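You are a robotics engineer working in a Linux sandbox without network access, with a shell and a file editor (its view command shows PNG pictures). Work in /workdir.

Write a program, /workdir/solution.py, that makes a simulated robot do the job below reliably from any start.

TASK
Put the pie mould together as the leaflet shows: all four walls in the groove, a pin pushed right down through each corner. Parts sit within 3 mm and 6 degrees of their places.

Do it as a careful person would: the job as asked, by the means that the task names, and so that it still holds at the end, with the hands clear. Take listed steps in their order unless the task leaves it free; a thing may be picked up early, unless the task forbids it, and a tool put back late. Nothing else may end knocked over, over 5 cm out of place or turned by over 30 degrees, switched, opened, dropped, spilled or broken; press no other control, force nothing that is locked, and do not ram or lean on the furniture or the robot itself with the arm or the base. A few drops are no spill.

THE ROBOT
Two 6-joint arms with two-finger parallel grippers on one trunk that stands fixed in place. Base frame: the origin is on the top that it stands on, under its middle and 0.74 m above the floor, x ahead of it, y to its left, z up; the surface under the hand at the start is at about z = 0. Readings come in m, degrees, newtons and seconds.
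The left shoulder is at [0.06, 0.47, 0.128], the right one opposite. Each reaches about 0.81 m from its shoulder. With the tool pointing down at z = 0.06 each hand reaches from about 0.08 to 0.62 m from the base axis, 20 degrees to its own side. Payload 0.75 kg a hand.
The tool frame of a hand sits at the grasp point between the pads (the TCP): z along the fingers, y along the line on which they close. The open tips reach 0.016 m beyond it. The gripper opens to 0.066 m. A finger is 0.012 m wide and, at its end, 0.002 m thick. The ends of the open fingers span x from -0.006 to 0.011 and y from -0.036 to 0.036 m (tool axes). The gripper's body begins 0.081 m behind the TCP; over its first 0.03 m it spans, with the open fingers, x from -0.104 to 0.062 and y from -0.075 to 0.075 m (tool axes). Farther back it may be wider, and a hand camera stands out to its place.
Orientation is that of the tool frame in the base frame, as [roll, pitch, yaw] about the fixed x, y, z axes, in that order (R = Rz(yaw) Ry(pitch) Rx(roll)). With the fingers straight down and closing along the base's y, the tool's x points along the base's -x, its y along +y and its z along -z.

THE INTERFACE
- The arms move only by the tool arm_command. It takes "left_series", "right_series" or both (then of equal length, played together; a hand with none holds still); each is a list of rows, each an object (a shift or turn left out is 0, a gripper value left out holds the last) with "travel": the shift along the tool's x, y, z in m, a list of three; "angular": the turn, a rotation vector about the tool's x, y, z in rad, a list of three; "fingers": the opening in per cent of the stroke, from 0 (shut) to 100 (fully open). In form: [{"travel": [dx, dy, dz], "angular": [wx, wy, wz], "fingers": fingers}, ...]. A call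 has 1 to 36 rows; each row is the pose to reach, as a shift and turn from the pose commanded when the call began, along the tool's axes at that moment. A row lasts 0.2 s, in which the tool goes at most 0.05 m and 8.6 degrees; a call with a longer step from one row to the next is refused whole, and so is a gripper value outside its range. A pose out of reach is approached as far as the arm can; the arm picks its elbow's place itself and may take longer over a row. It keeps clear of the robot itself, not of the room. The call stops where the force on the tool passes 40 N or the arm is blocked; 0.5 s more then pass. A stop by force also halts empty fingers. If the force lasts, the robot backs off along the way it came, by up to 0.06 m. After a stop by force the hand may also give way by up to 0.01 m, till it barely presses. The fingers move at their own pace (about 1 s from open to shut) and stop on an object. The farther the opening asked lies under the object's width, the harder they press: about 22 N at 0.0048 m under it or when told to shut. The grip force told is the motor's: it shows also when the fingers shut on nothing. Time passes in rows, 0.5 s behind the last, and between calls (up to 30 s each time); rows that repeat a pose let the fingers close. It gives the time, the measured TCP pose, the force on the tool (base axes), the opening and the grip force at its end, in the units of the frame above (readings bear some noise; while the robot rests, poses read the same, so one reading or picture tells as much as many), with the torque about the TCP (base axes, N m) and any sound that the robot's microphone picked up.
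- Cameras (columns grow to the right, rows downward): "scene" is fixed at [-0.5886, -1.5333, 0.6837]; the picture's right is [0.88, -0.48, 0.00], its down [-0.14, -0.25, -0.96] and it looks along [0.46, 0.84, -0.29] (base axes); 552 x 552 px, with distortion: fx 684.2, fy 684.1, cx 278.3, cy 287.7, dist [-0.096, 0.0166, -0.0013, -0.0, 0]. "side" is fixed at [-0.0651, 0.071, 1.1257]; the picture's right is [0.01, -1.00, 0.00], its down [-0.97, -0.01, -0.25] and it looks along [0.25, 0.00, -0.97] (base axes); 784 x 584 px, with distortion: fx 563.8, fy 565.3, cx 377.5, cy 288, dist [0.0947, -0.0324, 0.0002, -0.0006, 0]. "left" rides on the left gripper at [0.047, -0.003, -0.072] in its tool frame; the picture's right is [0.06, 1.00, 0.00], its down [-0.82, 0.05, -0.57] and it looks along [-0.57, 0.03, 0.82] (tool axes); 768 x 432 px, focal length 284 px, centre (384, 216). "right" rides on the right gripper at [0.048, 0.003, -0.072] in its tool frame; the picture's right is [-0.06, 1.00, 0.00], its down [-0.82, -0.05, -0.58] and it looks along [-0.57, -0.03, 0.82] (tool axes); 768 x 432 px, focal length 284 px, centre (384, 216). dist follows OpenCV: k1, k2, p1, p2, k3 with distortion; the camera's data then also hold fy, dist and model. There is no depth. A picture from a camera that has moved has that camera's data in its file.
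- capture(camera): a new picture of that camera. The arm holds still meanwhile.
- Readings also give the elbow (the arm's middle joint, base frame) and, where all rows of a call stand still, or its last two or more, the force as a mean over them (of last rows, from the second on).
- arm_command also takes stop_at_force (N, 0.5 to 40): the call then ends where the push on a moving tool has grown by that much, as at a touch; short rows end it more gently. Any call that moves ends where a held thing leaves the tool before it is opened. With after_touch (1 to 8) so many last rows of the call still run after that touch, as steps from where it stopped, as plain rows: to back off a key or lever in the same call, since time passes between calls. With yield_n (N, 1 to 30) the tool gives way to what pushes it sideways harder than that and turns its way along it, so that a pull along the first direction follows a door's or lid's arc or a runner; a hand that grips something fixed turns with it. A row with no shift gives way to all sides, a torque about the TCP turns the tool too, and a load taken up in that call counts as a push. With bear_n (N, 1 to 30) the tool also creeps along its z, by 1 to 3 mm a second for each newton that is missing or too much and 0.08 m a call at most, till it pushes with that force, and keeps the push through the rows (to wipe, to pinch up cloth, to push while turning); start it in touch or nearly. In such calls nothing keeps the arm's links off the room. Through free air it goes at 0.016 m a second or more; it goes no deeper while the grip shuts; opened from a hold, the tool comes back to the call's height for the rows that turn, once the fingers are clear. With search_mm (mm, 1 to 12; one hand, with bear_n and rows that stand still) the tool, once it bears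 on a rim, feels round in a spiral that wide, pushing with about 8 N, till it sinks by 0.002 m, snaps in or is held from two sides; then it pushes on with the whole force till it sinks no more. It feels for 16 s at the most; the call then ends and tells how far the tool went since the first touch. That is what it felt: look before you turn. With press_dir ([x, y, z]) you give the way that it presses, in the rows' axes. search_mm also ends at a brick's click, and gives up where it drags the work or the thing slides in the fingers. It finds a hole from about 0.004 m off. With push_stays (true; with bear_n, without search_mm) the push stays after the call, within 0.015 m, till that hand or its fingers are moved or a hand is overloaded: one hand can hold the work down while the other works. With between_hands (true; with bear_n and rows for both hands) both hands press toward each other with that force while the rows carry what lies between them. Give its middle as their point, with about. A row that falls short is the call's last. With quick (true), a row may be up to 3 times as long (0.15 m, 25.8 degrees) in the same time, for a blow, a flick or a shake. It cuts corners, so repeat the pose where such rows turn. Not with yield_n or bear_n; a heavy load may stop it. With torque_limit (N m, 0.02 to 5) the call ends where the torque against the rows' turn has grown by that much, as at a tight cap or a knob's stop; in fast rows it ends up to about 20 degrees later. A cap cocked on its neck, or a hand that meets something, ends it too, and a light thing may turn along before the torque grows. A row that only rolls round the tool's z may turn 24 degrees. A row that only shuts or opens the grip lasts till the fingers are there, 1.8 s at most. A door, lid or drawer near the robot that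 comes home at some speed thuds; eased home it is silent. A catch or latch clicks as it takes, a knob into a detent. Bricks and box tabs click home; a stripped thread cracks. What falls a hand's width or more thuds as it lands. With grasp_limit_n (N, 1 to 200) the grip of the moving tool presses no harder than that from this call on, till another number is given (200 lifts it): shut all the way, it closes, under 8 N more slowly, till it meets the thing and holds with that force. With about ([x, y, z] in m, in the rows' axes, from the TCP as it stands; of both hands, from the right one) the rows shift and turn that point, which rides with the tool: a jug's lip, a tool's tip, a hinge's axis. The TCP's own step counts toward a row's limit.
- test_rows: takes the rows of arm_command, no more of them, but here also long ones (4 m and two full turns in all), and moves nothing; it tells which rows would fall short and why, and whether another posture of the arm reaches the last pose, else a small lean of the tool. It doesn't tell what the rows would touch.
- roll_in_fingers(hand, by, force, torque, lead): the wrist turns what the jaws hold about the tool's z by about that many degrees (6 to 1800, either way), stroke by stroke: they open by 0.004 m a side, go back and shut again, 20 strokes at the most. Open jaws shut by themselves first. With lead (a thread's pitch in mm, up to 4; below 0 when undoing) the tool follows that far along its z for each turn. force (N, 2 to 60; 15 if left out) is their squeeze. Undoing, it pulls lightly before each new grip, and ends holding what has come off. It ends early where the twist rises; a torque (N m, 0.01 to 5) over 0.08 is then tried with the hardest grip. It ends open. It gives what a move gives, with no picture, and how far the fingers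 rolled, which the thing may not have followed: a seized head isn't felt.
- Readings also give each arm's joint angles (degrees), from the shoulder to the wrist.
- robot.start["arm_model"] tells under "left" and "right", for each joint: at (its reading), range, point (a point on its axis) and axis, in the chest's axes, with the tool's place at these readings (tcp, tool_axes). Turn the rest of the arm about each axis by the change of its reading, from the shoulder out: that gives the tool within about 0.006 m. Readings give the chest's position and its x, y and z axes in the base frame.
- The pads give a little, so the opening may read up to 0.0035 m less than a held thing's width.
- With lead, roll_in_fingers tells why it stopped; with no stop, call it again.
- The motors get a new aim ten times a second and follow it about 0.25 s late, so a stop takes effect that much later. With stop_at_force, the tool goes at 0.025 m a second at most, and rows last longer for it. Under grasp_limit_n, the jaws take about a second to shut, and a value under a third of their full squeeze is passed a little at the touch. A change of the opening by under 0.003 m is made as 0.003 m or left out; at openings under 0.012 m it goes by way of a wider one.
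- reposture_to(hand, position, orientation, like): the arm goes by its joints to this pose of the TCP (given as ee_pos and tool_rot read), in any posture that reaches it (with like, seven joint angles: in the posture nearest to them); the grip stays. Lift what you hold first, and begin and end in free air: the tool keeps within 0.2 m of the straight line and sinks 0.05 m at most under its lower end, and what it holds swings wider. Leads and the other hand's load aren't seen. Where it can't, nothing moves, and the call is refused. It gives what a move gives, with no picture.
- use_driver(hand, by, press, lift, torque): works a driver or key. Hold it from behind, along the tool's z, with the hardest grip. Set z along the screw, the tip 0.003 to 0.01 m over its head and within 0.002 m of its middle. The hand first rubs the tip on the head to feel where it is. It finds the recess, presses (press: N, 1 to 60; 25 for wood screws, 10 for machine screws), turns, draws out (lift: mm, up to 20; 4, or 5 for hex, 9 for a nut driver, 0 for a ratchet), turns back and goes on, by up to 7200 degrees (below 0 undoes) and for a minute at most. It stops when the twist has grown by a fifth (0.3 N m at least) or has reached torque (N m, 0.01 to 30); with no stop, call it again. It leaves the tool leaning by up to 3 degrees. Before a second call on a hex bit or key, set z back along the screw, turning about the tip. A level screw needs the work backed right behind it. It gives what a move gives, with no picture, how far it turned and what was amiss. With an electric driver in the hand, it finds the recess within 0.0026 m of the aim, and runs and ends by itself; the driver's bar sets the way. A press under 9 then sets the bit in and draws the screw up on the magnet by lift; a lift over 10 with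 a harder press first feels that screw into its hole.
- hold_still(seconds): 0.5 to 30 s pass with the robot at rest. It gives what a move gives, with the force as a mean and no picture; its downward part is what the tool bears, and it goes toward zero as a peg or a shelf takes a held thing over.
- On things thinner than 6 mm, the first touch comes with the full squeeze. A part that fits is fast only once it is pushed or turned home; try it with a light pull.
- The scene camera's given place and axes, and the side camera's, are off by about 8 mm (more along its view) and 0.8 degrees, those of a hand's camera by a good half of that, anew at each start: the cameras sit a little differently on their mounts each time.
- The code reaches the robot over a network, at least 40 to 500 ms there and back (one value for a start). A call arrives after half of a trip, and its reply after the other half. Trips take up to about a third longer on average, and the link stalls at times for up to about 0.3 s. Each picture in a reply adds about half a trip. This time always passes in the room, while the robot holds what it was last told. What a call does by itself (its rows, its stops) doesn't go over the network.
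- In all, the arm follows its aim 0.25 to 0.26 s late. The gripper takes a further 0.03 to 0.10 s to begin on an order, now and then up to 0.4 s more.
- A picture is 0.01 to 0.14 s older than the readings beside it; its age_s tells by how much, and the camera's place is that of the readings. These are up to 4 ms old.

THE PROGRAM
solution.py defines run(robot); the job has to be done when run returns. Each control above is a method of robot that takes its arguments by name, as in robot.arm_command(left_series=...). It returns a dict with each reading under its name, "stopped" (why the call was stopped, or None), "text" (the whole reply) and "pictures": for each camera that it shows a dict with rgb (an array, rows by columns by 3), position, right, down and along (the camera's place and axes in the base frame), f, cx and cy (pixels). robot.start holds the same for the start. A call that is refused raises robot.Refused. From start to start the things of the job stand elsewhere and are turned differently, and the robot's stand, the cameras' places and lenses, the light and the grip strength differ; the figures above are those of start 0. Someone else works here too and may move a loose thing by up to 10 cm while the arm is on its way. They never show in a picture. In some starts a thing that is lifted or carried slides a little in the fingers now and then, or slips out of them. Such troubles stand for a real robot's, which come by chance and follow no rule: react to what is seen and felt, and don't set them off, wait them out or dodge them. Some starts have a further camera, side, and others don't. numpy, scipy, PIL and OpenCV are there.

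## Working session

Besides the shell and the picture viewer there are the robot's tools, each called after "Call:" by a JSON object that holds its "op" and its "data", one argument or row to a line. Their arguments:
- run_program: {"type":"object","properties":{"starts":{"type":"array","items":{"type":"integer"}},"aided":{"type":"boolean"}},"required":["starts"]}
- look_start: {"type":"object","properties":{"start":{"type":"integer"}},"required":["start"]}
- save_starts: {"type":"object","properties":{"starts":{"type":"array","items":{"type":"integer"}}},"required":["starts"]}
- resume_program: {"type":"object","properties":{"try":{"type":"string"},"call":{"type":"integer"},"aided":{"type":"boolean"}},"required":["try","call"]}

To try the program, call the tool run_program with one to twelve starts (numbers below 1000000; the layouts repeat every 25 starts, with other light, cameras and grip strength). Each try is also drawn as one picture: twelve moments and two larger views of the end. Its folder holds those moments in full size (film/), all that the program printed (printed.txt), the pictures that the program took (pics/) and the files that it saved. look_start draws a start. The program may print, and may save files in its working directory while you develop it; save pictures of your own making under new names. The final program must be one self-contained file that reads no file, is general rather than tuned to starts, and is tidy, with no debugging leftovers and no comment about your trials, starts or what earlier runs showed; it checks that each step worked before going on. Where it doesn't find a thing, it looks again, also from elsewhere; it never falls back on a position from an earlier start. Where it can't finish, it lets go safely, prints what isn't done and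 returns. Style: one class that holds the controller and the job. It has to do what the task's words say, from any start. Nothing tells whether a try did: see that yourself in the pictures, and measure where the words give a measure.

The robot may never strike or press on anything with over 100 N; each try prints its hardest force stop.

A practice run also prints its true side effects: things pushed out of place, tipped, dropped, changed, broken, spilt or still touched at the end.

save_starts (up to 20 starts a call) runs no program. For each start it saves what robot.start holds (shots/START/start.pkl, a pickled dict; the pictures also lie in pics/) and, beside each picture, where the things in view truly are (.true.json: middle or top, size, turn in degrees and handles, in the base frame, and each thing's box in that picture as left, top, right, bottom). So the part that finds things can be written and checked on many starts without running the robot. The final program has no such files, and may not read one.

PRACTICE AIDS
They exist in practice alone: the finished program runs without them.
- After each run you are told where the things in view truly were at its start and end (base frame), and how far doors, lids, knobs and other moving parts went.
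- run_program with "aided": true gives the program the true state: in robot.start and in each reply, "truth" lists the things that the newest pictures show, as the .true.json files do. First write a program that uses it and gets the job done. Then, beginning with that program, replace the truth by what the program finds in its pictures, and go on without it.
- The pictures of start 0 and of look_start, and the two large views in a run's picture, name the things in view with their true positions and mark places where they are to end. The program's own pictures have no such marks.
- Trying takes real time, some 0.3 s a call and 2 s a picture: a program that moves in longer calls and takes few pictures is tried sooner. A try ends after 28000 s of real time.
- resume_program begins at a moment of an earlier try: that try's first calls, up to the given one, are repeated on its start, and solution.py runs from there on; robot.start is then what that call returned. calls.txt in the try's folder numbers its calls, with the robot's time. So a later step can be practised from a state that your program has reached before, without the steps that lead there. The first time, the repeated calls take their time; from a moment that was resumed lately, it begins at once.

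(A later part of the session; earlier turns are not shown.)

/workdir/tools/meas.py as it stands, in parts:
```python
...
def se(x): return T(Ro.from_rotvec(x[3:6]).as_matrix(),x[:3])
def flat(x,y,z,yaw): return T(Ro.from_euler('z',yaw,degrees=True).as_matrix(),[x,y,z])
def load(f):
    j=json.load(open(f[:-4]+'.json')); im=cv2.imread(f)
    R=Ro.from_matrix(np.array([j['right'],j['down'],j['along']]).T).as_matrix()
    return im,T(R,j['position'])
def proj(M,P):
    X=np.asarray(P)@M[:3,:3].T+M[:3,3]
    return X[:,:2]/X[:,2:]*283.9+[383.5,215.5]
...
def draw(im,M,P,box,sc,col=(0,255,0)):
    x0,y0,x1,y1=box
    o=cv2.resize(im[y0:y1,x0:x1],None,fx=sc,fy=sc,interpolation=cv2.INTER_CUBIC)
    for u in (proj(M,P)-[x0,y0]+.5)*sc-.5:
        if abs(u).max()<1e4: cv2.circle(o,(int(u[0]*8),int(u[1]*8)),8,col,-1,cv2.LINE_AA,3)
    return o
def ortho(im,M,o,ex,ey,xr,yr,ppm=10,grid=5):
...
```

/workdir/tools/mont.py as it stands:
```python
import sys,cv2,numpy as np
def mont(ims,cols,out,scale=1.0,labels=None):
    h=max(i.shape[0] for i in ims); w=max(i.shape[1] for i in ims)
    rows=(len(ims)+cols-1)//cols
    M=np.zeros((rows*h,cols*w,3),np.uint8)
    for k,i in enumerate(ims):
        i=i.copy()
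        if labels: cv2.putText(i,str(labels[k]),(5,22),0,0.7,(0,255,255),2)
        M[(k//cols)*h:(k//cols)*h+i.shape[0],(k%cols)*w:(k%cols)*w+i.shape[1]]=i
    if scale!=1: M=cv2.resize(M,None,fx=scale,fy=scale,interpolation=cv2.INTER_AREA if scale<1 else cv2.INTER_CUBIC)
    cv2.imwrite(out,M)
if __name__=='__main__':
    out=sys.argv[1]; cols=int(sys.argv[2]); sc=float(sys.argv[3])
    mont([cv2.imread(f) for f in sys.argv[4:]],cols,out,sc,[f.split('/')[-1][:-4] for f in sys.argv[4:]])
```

View /workdir/view/m.png

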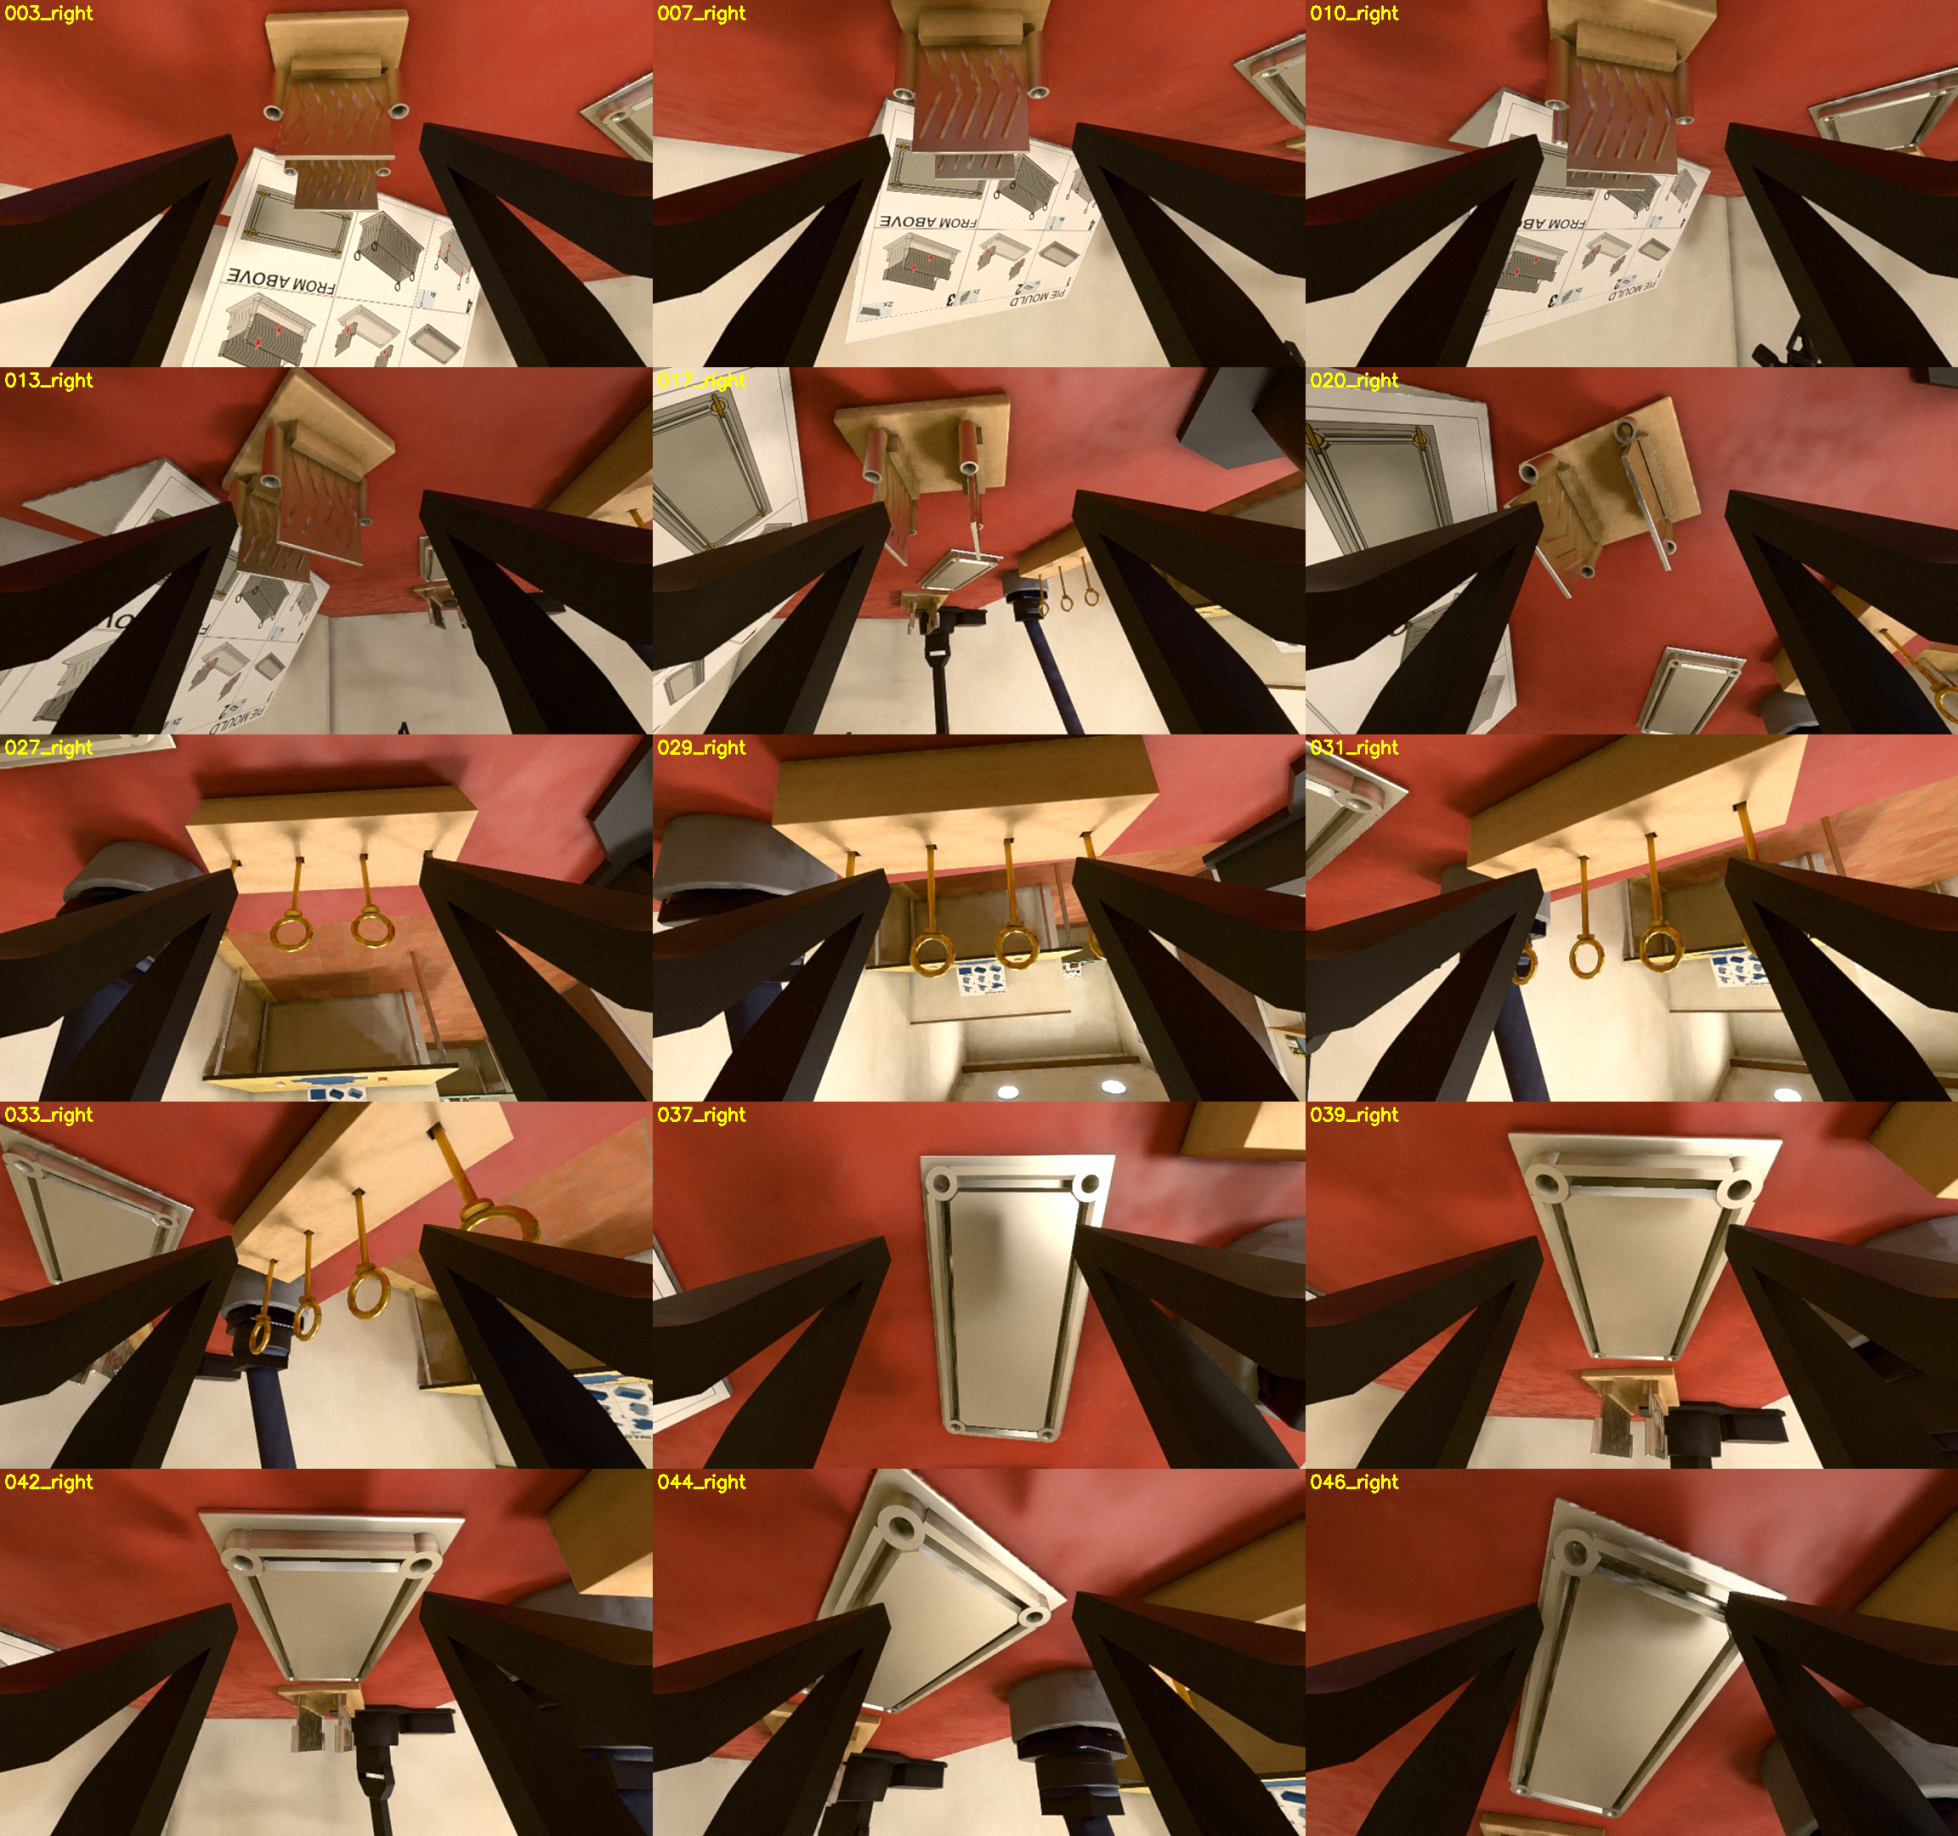

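```bash
cd /workdir/tools; rm ../view/m.png; cp /tmp/m1.py .; python3 m1.py
```

```text
037 1.4884649451681184 0.2729943283247673 383 [ 0.3  1.4 18.5] [ 0.95 -3.71 -2.7 ] cam in base [-94.  -5. 146.]
039 2.904963777757345 0.17041235225433793 343 [ 1.3 -3.2 16.7] [ 1.29 -0.91 -4.07] cam in base [-144.   -0.   99.]
042 3.742105656026979 0.21104173355030828 334 [ 2.6 -2.9 11.9] [ 2.03  1.05 -3.21] cam in base [-174.   -2.   86.]
046 4.130790850760292 0.12357548435612443 275 [-3.7 -0.2 15. ] [ 1.73 -0.71 -2.27] cam in base [-119.  -21.  108.]
```

View /workdir/view/m.png

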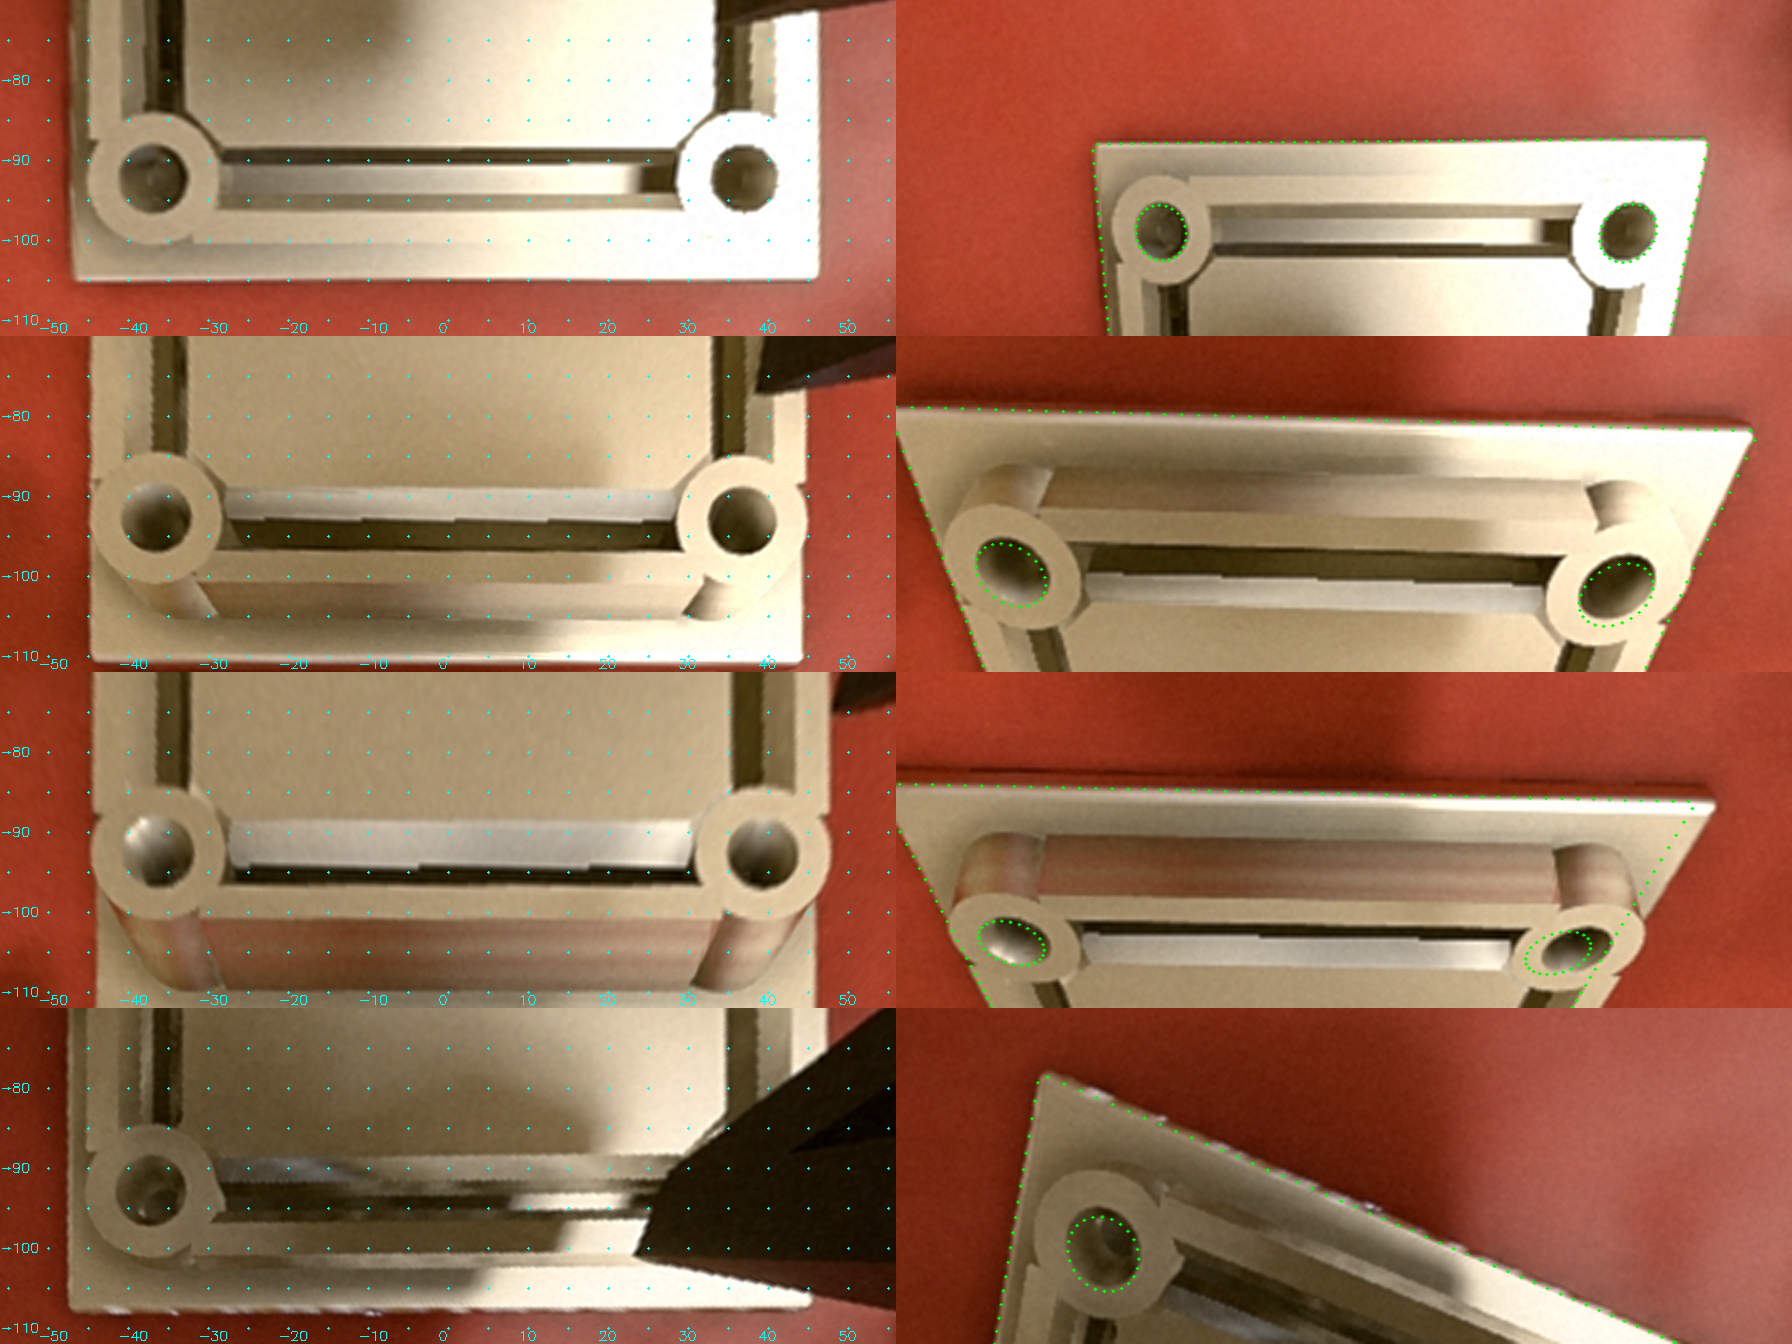

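```bash
cd /workdir; cat > tools/lay.py <<'E'
import json,glob,numpy as np
def things(i):
    out={}
    for c in ('side','scene','left','right'):
        for j in (i,i+25):
            try: t=json.load(open(f'/workdir/shots/{j}/pics/000_{c}.true.json'))['things']
            except Exception: continue
            d={}
            for x in t: d.setdefault(x['name'],[]).append(x)
            for k,v in d.items():
                if len(v)>len(out.get(k,[])): out[k]=v
    return out
if __name__=='__main__':
  S={'L':np.array([.06,.47]),'R':np.array([.06,-.47])}
  for i in range(25):
    t=things(i); b=t['mould base'][0]; a=np.radians(b['yaw']); R=np.array([[np.cos(a),-np.sin(a)],[np.sin(a),np.cos(a)]]); c=np.array(b['centre'][:2])
    s=f"{i:2d} base {c} {b['yaw']:5.0f} "
    for n,pl in (('short mould wall',[(92,0),(-92,0)]),('long mould wall',[(0,37),(0,-37)]),('corner pin',[(92,37),(92,-37),(-92,37),(-92,-37)])):
        p=np.array([x['centre'][:2] for x in t[n]]); h='L' if p[:,1].mean()>0 else 'R'; o='R' if h=='L' else 'L'
        d=np.linalg.norm(p-S[h],axis=1); d2=np.linalg.norm(p-S[o],axis=1)
        q=c+np.array(pl)@R.T/1000; e=np.linalg.norm(q-S[h],axis=1)
        s+=f"| {n[:5]} {h} pick {d.min():.2f}-{d.max():.2f} (o {d2.min():.2f}) put {e.min():.2f}-{e.max():.2f} "
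    print(s, t.get('leaflet',[{'centre':0}])[0]['centre'])
  print(t['pin block'])
E
python3 tools/lay.py
```

```text
 0 base [0.159 0.019]    88 | short R pick 0.27-0.33 (o 0.77) put 0.41-0.59 | long  L pick 0.21-0.23 (o 0.75) put 0.45-0.47 | corne R pick 0.24-0.37 (o 0.57) put 0.40-0.60  [0.491, -0.119, 0.133]
 1 base [0.175 0.012]    36 | short R pick 0.32-0.36 (o 0.75) put 0.43-0.57 | long  L pick 0.23-0.29 (o 0.77) put 0.44-0.51 | corne R pick 0.16-0.29 (o 0.65) put 0.40-0.59  [0.502, 0.038, 0.133]
 2 base [ 0.244 -0.044]    47 | short R pick 0.29-0.33 (o 0.70) put 0.38-0.55 | long  L pick 0.23-0.26 (o 0.76) put 0.51-0.58 | corne R pick 0.24-0.37 (o 0.57) put 0.36-0.56  [0.504, -0.111, 0.133]
 3 base [0.195 0.041]   -21 | short L pick 0.22-0.25 (o 0.71) put 0.40-0.51 | long  R pick 0.27-0.28 (o 0.66) put 0.49-0.57 | corne L pick 0.25-0.30 (o 0.75) put 0.37-0.54  0
 4 base [0.224 0.051]   -63 | short L pick 0.19-0.21 (o 0.73) put 0.36-0.54 | long  R pick 0.25-0.26 (o 0.69) put 0.52-0.57 | corne L pick 0.22-0.27 (o 0.75) put 0.36-0.55  0
 5 base [ 0.191 -0.005]    34 | short L pick 0.25-0.26 (o 0.70) put 0.47-0.53 | long  R pick 0.24-0.28 (o 0.76) put 0.46-0.51 | corne L pick 0.26-0.37 (o 0.72) put 0.43-0.56  0
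 6 base [ 0.22  -0.022]   -34 | short L pick 0.29-0.31 (o 0.63) put 0.45-0.59 | long  R pick 0.20-0.24 (o 0.71) put 0.44-0.51 | corne L pick 0.21-0.29 (o 0.72) put 0.42-0.61  0
 7 base [0.219 0.001]   167 | short L pick 0.30-0.31 (o 0.64) put 0.45-0.55 | long  R pick 0.29-0.29 (o 0.65) put 0.46-0.53 | corne L pick 0.27-0.40 (o 0.66) put 0.42-0.58  0
 8 base [0.197 0.101]    -5 | short L pick 0.20-0.20 (o 0.74) put 0.36-0.44 | long  R pick 0.27-0.30 (o 0.64) put 0.55-0.62 | corne L pick 0.21-0.31 (o 0.70) put 0.33-0.47  0
 9 base [ 0.129 -0.018]   -97 | short R pick 0.25-0.29 (o 0.76) put 0.37-0.55 | long  L pick 0.23-0.25 (o 0.70) put 0.48-0.50 | corne R pick 0.16-0.28 (o 0.66) put 0.37-0.55  [0.475, -0.05, 0.133]
10 base [0.209 0.012]   -86 | short R pick 0.28-0.29 (o 0.69) put 0.42-0.59 | long  L pick 0.26-0.27 (o 0.67) put 0.47-0.49 | corne R pick 0.24-0.37 (o 0.57) put 0.41-0.60  [0.443, -0.001, 0.133]
11 base [0.154 0.055]   -74 | short R pick 0.35-0.37 (o 0.67) put 0.45-0.62 | long  L pick 0.16-0.22 (o 0.87) put 0.43-0.43 | corne R pick 0.19-0.32 (o 0.62) put 0.43-0.63  [0.459, 0.169, 0.133]
12 base [0.24  0.035]   118 | short L pick 0.24-0.25 (o 0.70) put 0.38-0.56 | long  R pick 0.26-0.26 (o 0.68) put 0.51-0.56 | corne L pick 0.20-0.29 (o 0.75) put 0.38-0.57  0
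13 base [0.189 0.079]   -85 | short R pick 0.35-0.37 (o 0.62) put 0.48-0.65 | long  L pick 0.18-0.24 (o 0.87) put 0.40-0.42 | corne R pick 0.22-0.36 (o 0.58) put 0.47-0.66  [0.391, 0.011, 0.133]
14 base [0.151 0.016]   104 | short L pick 0.22-0.25 (o 0.73) put 0.37-0.55 | long  R pick 0.24-0.25 (o 0.70) put 0.48-0.51 | corne L pick 0.18-0.29 (o 0.65) put 0.37-0.56  0
15 base [0.151 0.003]  -100 | short R pick 0.23-0.28 (o 0.72) put 0.39-0.57 | long  L pick 0.22-0.23 (o 0.71) put 0.46-0.49 | corne R pick 0.16-0.30 (o 0.65) put 0.39-0.58  [0.368, -0.029, 0.133]
16 base [0.153 0.056]    74 | short L pick 0.21-0.22 (o 0.73) put 0.35-0.51 | long  R pick 0.24-0.25 (o 0.69) put 0.53-0.54 | corne L pick 0.19-0.22 (o 0.77) put 0.33-0.52  0
17 base [0.075 0.132]    12 | short L pick 0.17-0.20 (o 0.75) put 0.34-0.36 | long  R pick 0.37-0.41 (o 0.61) put 0.57-0.64 | corne L pick 0.23-0.27 (o 0.75) put 0.30-0.40  0
18 base [0.114 0.137]   -11 | short L pick 0.18-0.19 (o 0.76) put 0.32-0.38 | long  R pick 0.22-0.24 (o 0.70) put 0.57-0.65 | corne L pick 0.21-0.23 (o 0.76) put 0.28-0.41  0
19 base [0.171 0.08 ]    63 | short L pick 0.17-0.20 (o 0.76) put 0.34-0.48 | long  R pick 0.27-0.28 (o 0.68) put 0.55-0.57 | corne L pick 0.22-0.26 (o 0.73) put 0.31-0.50  0
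20 base [0.268 0.069]  -106 | short R pick 0.34-0.39 (o 0.66) put 0.49-0.67 | long  L pick 0.22-0.23 (o 0.71) put 0.43-0.48 | corne R pick 0.20-0.33 (o 0.61) put 0.48-0.67  [0.489, 0.149, 0.133]
21 base [0.206 0.099]    -3 | short L pick 0.22-0.22 (o 0.72) put 0.37-0.44 | long  R pick 0.25-0.28 (o 0.72) put 0.55-0.62 | corne L pick 0.24-0.37 (o 0.73) put 0.33-0.48  0
22 base [0.19  0.116]    -4 | short R pick 0.32-0.34 (o 0.66) put 0.59-0.62 | long  L pick 0.16-0.22 (o 0.85) put 0.34-0.41 | corne R pick 0.22-0.34 (o 0.60) put 0.56-0.66  0
23 base [0.179 0.019]    91 | short R pick 0.34-0.36 (o 0.63) put 0.41-0.59 | long  L pick 0.19-0.23 (o 0.78) put 0.46-0.48 | corne R pick 0.19-0.32 (o 0.62) put 0.41-0.60  [0.451, 0.011, 0.133]
24 base [0.214 0.006]  -103 | short R pick 0.23-0.25 (o 0.74) put 0.41-0.59 | long  L pick 0.25-0.27 (o 0.68) put 0.47-0.51 | corne R pick 0.23-0.36 (o 0.58) put 0.41-0.60  [0.404, -0.013, 0.133]
[{'name': 'pin block', 'centre': [0.041, -0.177, 0.018], 'size': [0.18, 0.06, 0.036], 'yaw': -67.0, 'tilt': 0, 'foot_top_z': [0.0, 0.036], 'box': [245, 242, 343, 286]}]
```

```bash
mkdir -p /workdir/src; cd /workdir/src; cat > a_geom.py <<'E'
import math
from types import SimpleNamespace

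import cv2
import numpy as np
from scipy.spatial.transform import Rotation

MM = 0.001
DEG = math.pi / 180
X, Y, Z = np.eye(3)
inv = np.linalg.inv
norm = np.linalg.norm


# ---------------------------------------------------------------- rigid motions

def turn(vector):
    return cv2.Rodrigues(np.asarray(vector, float))[0]


def turn_vector(rotation):
    return Rotation.from_matrix(rotation).as_rotvec()


def frame(position=(0, 0, 0), rotation=np.eye(3)):
    pose = np.eye(4)
    pose[:3, :3], pose[:3, 3] = rotation, position
    return pose


def level(x, y, z=0.0, yaw=0.0):
    return frame((x, y, z), turn(Z * yaw))


def motion(six):
    return frame(six[:3], turn(six[3:]))


def six_of(pose):
    return np.r_[pose[:3, 3], turn_vector(pose[:3, :3])]


def carry(pose, points):
    return np.asarray(points) @ pose[:3, :3].T + pose[:3, 3]


def yaw_of(pose):
    return math.atan2(pose[1, 0], pose[0, 0])


def wrap(angle, period=2 * math.pi):
    return (angle + period / 2) % period - period / 2


def spread(shift, angle):
    """Standard deviations of a motion, from millimetres and degrees."""
    return np.r_[np.broadcast_to(shift, 3) * MM, np.broadcast_to(angle, 3) * DEG]
E
cat > ../tools/m2.py <<'E'
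from meas import *
import meas
d='/workdir/runs/005_start0/pics/'
def mc(p,c,r): return (np.array(p,float)-[c*653,r*367.2])/.85
out=[]
def show(im,M,P,box,sc): out.append(draw(im,M,P,box,sc))
import sys
L=[('003_right',(290,0,510,200)),('007_right',(270,0,490,200)),('010_right',(270,0,490,200)),('013_right',(255,0,475,240)),('017_right',(205,20,425,240)),('020_right',(240,30,470,280))]
ims=[]
for k,b in L:
    im,C=load(d+k+'.png'); o=cv2.resize(im[b[1]:b[3],b[0]:b[2]],None,fx=3,fy=3,interpolation=cv2.INTER_CUBIC)
    o=(255*(o/255.)**.8).astype('u1'); ims.append(o)
mont(ims,3,'/workdir/view/m.png')
E
cd ../tools; python3 m2.py
```

```text
(no output)
```

View /workdir/view/m.png

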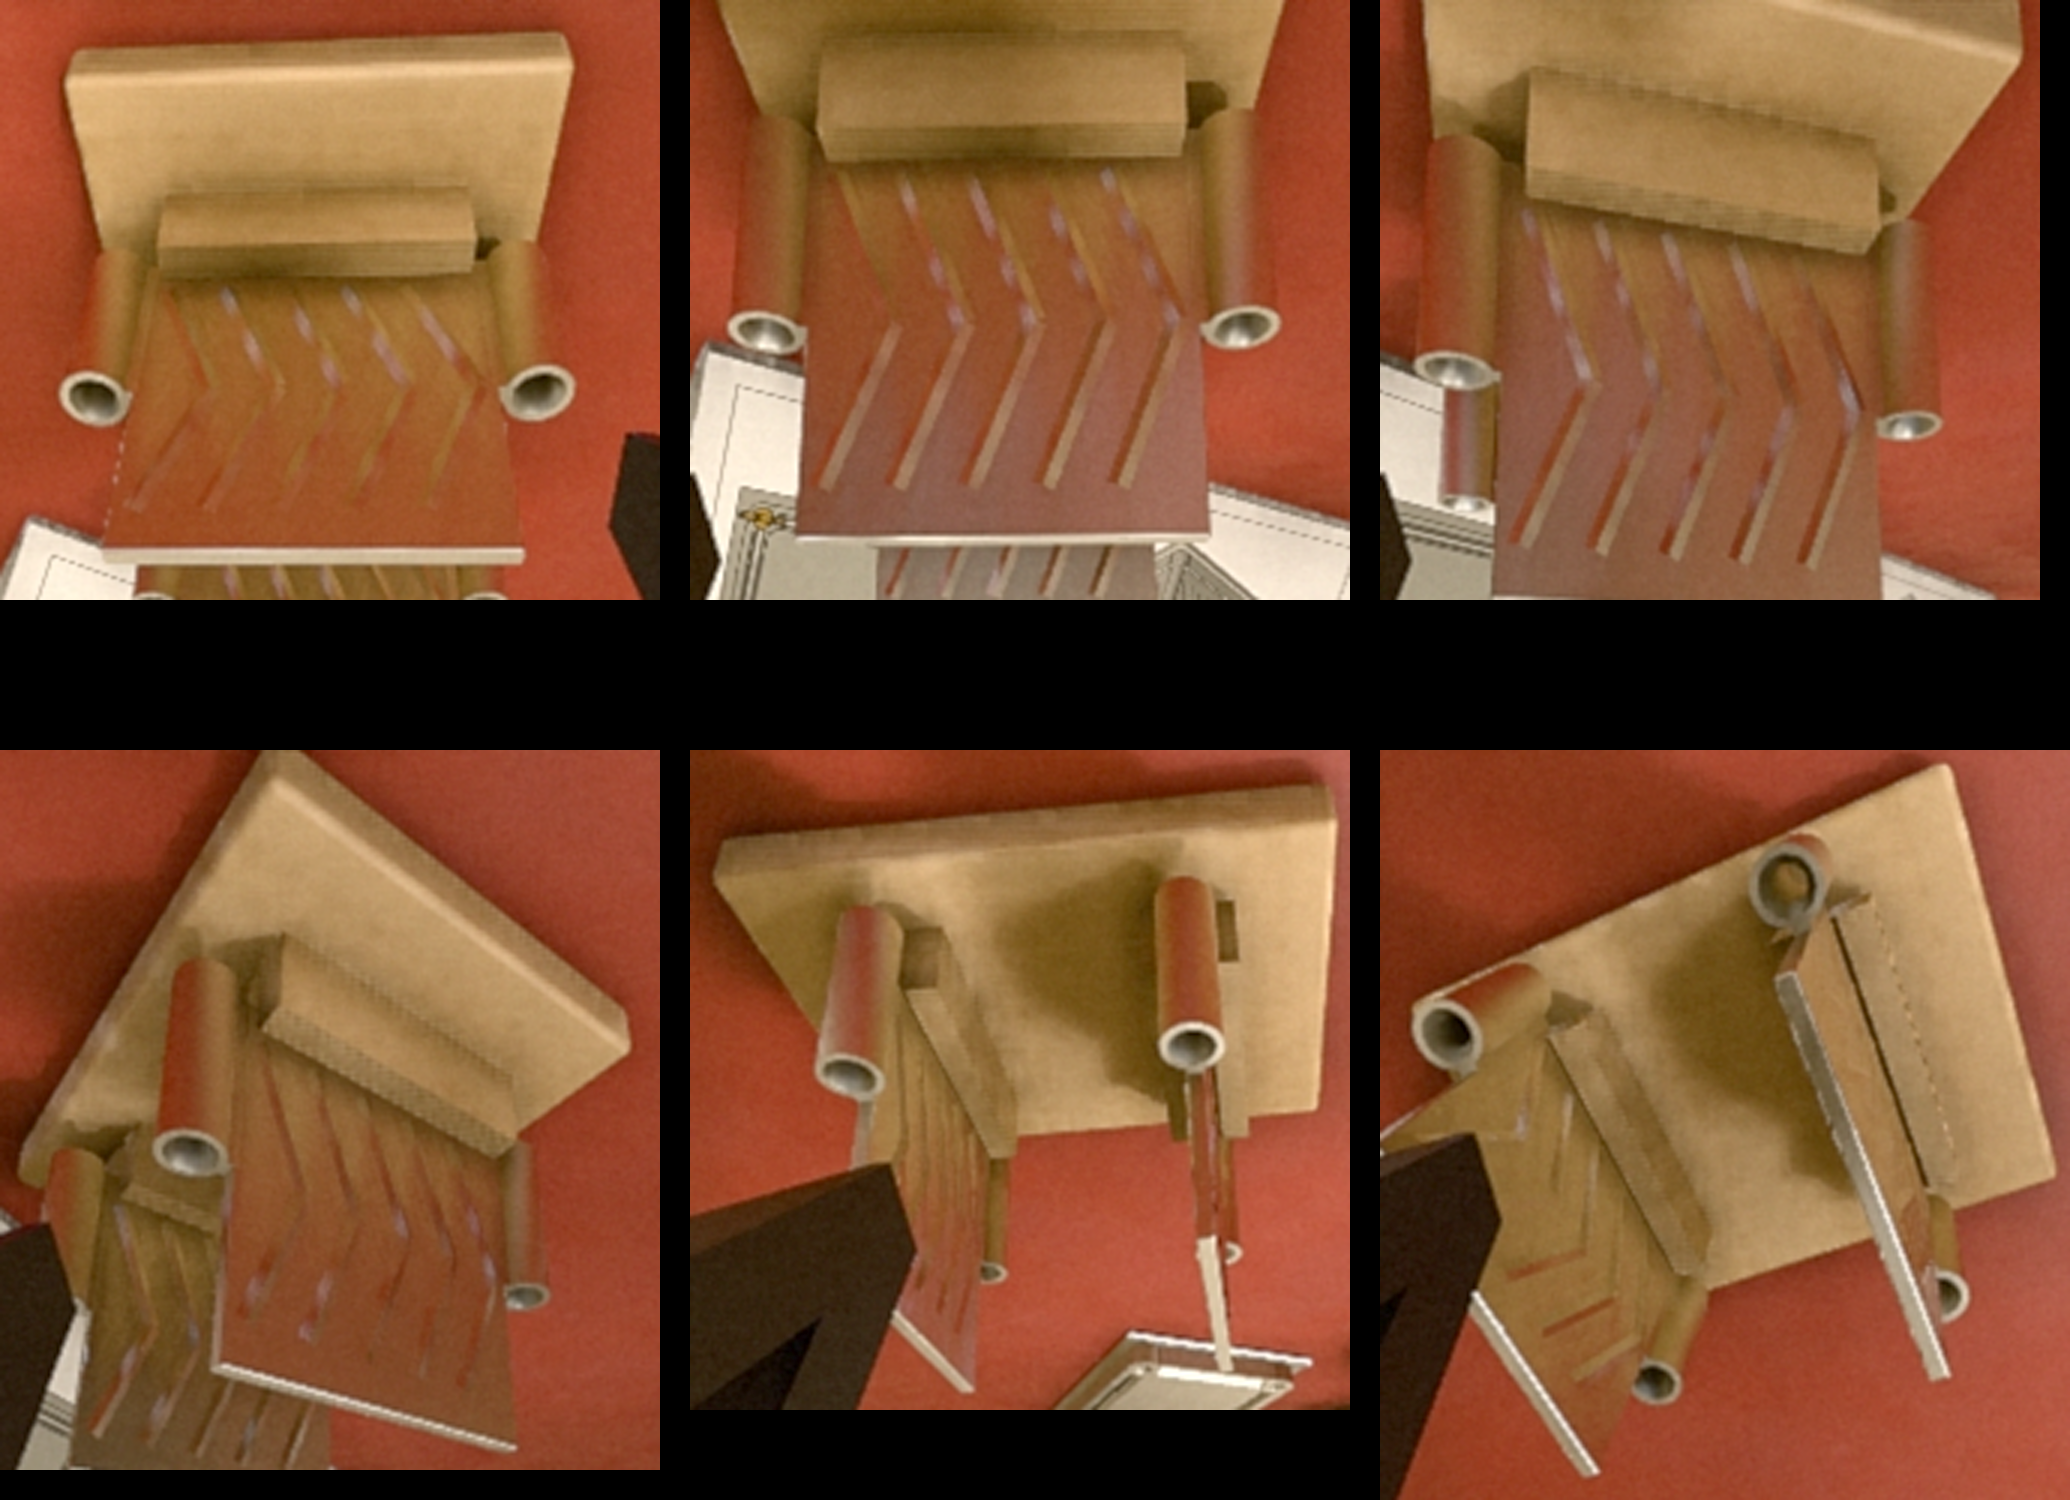

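```bash
cd /workdir/tools; cat > m3.py <<'E'
from meas import *
d='/workdir/runs/005_start0/pics/'
B=flat(.286,-.276,0,-61)
names=dict(zt=57,zb=24,a=30.5,r=28,w=8,zr=28,h=12,s=30,top=92)
V={'003':((0,0),(290,0),"(43,-60,0):(75,50);(-43,-60,0):(565,33);(43,-60,h):(66,83);(-43,-60,h):(573,67);(37,-s,zt):(93,398);(-37,-s,zt):(540,392);(a,-s,top):(103,556);(-a,-s,top):(525,556);(r,-s-w,h):(165,196);(-r,-s-w,h):(471,187);(r,-s-w,zr):(158,248);(-r,-s-w,zr):(475,241);(37,-s,zb):(120,265);(-37,-s,zb):(513,258)"),
'007':((690,0),(270,0),"(37,-s,zt):(764,332);(-37,-s,zt):(1244,327);(a,-s,top):(798,540);(-a,-s,top):(1212,540);(r,-s-w,h):(823,42);(-r,-s-w,h):(1184,35);(r,-s-w,zr):(818,130);(-r,-s-w,zr):(1186,124);(37,-s,zb):(778,135);(-37,-s,zb):(1233,129);(a,s,top):(878,640)"),
'013':((0,750),(255,0),"(43,-60,h):(280,782);(-43,-60,h):(630,1050);(-43,-60,0):(627,1012);(37,-s,zt):(189,1152);(-37,-s,zt):(526,1297);(a,-s,top):(216,1366);(-a,-s,top):(516,1448);(43,60,h):(20,1172)"),
'017':((690,750),(205,20),"(43,60,h):(714,878);(43,-60,h):(1337,822);(-43,-60,h):(1317,1109);(43,-60,0):(1329,783);(43,60,0):(720,842);(37,-s,zt):(1192,1046);(37,s,zt):(850,1076);(-37,s,zt):(992,1272);(a,-s,top):(1207,1238);(-a,-s,top):(1225,1368);(-a,s,top):(967,1390);(37,-s,zb):(1184,897)"),
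'020':((1380,750),(240,30),"(43,-60,h):(1946,763);(-43,-60,h):(2055,1176);(37,-s,zt):(1788,884);(37,s,zt):(1447,1032);(-37,s,zt):(1657,1380);(a,-s,top):(1786,977);(-a,-s,top):(1941,1378);(-a,s,top):(1592,1472)")}
M0={};D={}
for k,(o,c,s) in V.items():
    im,C=load(d+k+'_right.png'); M0[k]=np.linalg.inv(C)@B
    it=[q.split(':') for q in s.split(';') if '878,640' not in q]
    D[k]=(compile('['+','.join(q[0] for q in it)+']','','eval'),(np.array([eval(q[1]) for q in it])-o+.5)/3-.5+c)
n=len(names)
def f(x):
    e=dict(zip(names,x[:n])); r=[]
    for i,k in enumerate(V): r.append((proj(se(x[n+6*i:n+6*i+6])@M0[k],np.array(eval(D[k][0],e))/1000)-D[k][1]).ravel())
    return np.concatenate(r)
r=least_squares(f,np.r_[list(names.values()),np.zeros(30)],loss='soft_l1')
print(dict(zip(names,r.x[:n].round(2))),np.abs(r.fun).mean(),np.abs(r.fun).max())
out=[]
for i,k in enumerate(V):
    M=se(r.x[n+6*i:n+6*i+6])@M0[k]; im,C=load(d+k+'_right.png')
    if k in('003','007'): out.append(ortho(im,M,[0,-30,12],[1,0,0],[0,0,1],(-48,48),(-2,86),8))
# long wall + pins
B=flat(.161,.28,0,-81)
def mc(p,c,r): return (np.array(p,float)-[c*653,r*367.2])/.85
im,C=load(d+'066_left.png'); out.append(cv2.resize(im[0:240,190:590],None,fx=2.5,fy=2.5,interpolation=cv2.INTER_CUBIC))
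im,C=load(d+'029_right.png'); out.append(cv2.resize(im[120:295,270:480],None,fx=4,fy=4,interpolation=cv2.INTER_CUBIC))
mont(out,2,'/workdir/view/m.png')
E
python3 m3.py
```

```text
{'zt': np.float64(56.71), 'zb': np.float64(19.6), 'a': np.float64(30.52), 'r': np.float64(28.32), 'w': np.float64(9.07), 'zr': np.float64(27.76), 'h': np.float64(10.84), 's': np.float64(30.4), 'top': np.float64(91.38)} 0.5331530808213666 2.678672781854516
```

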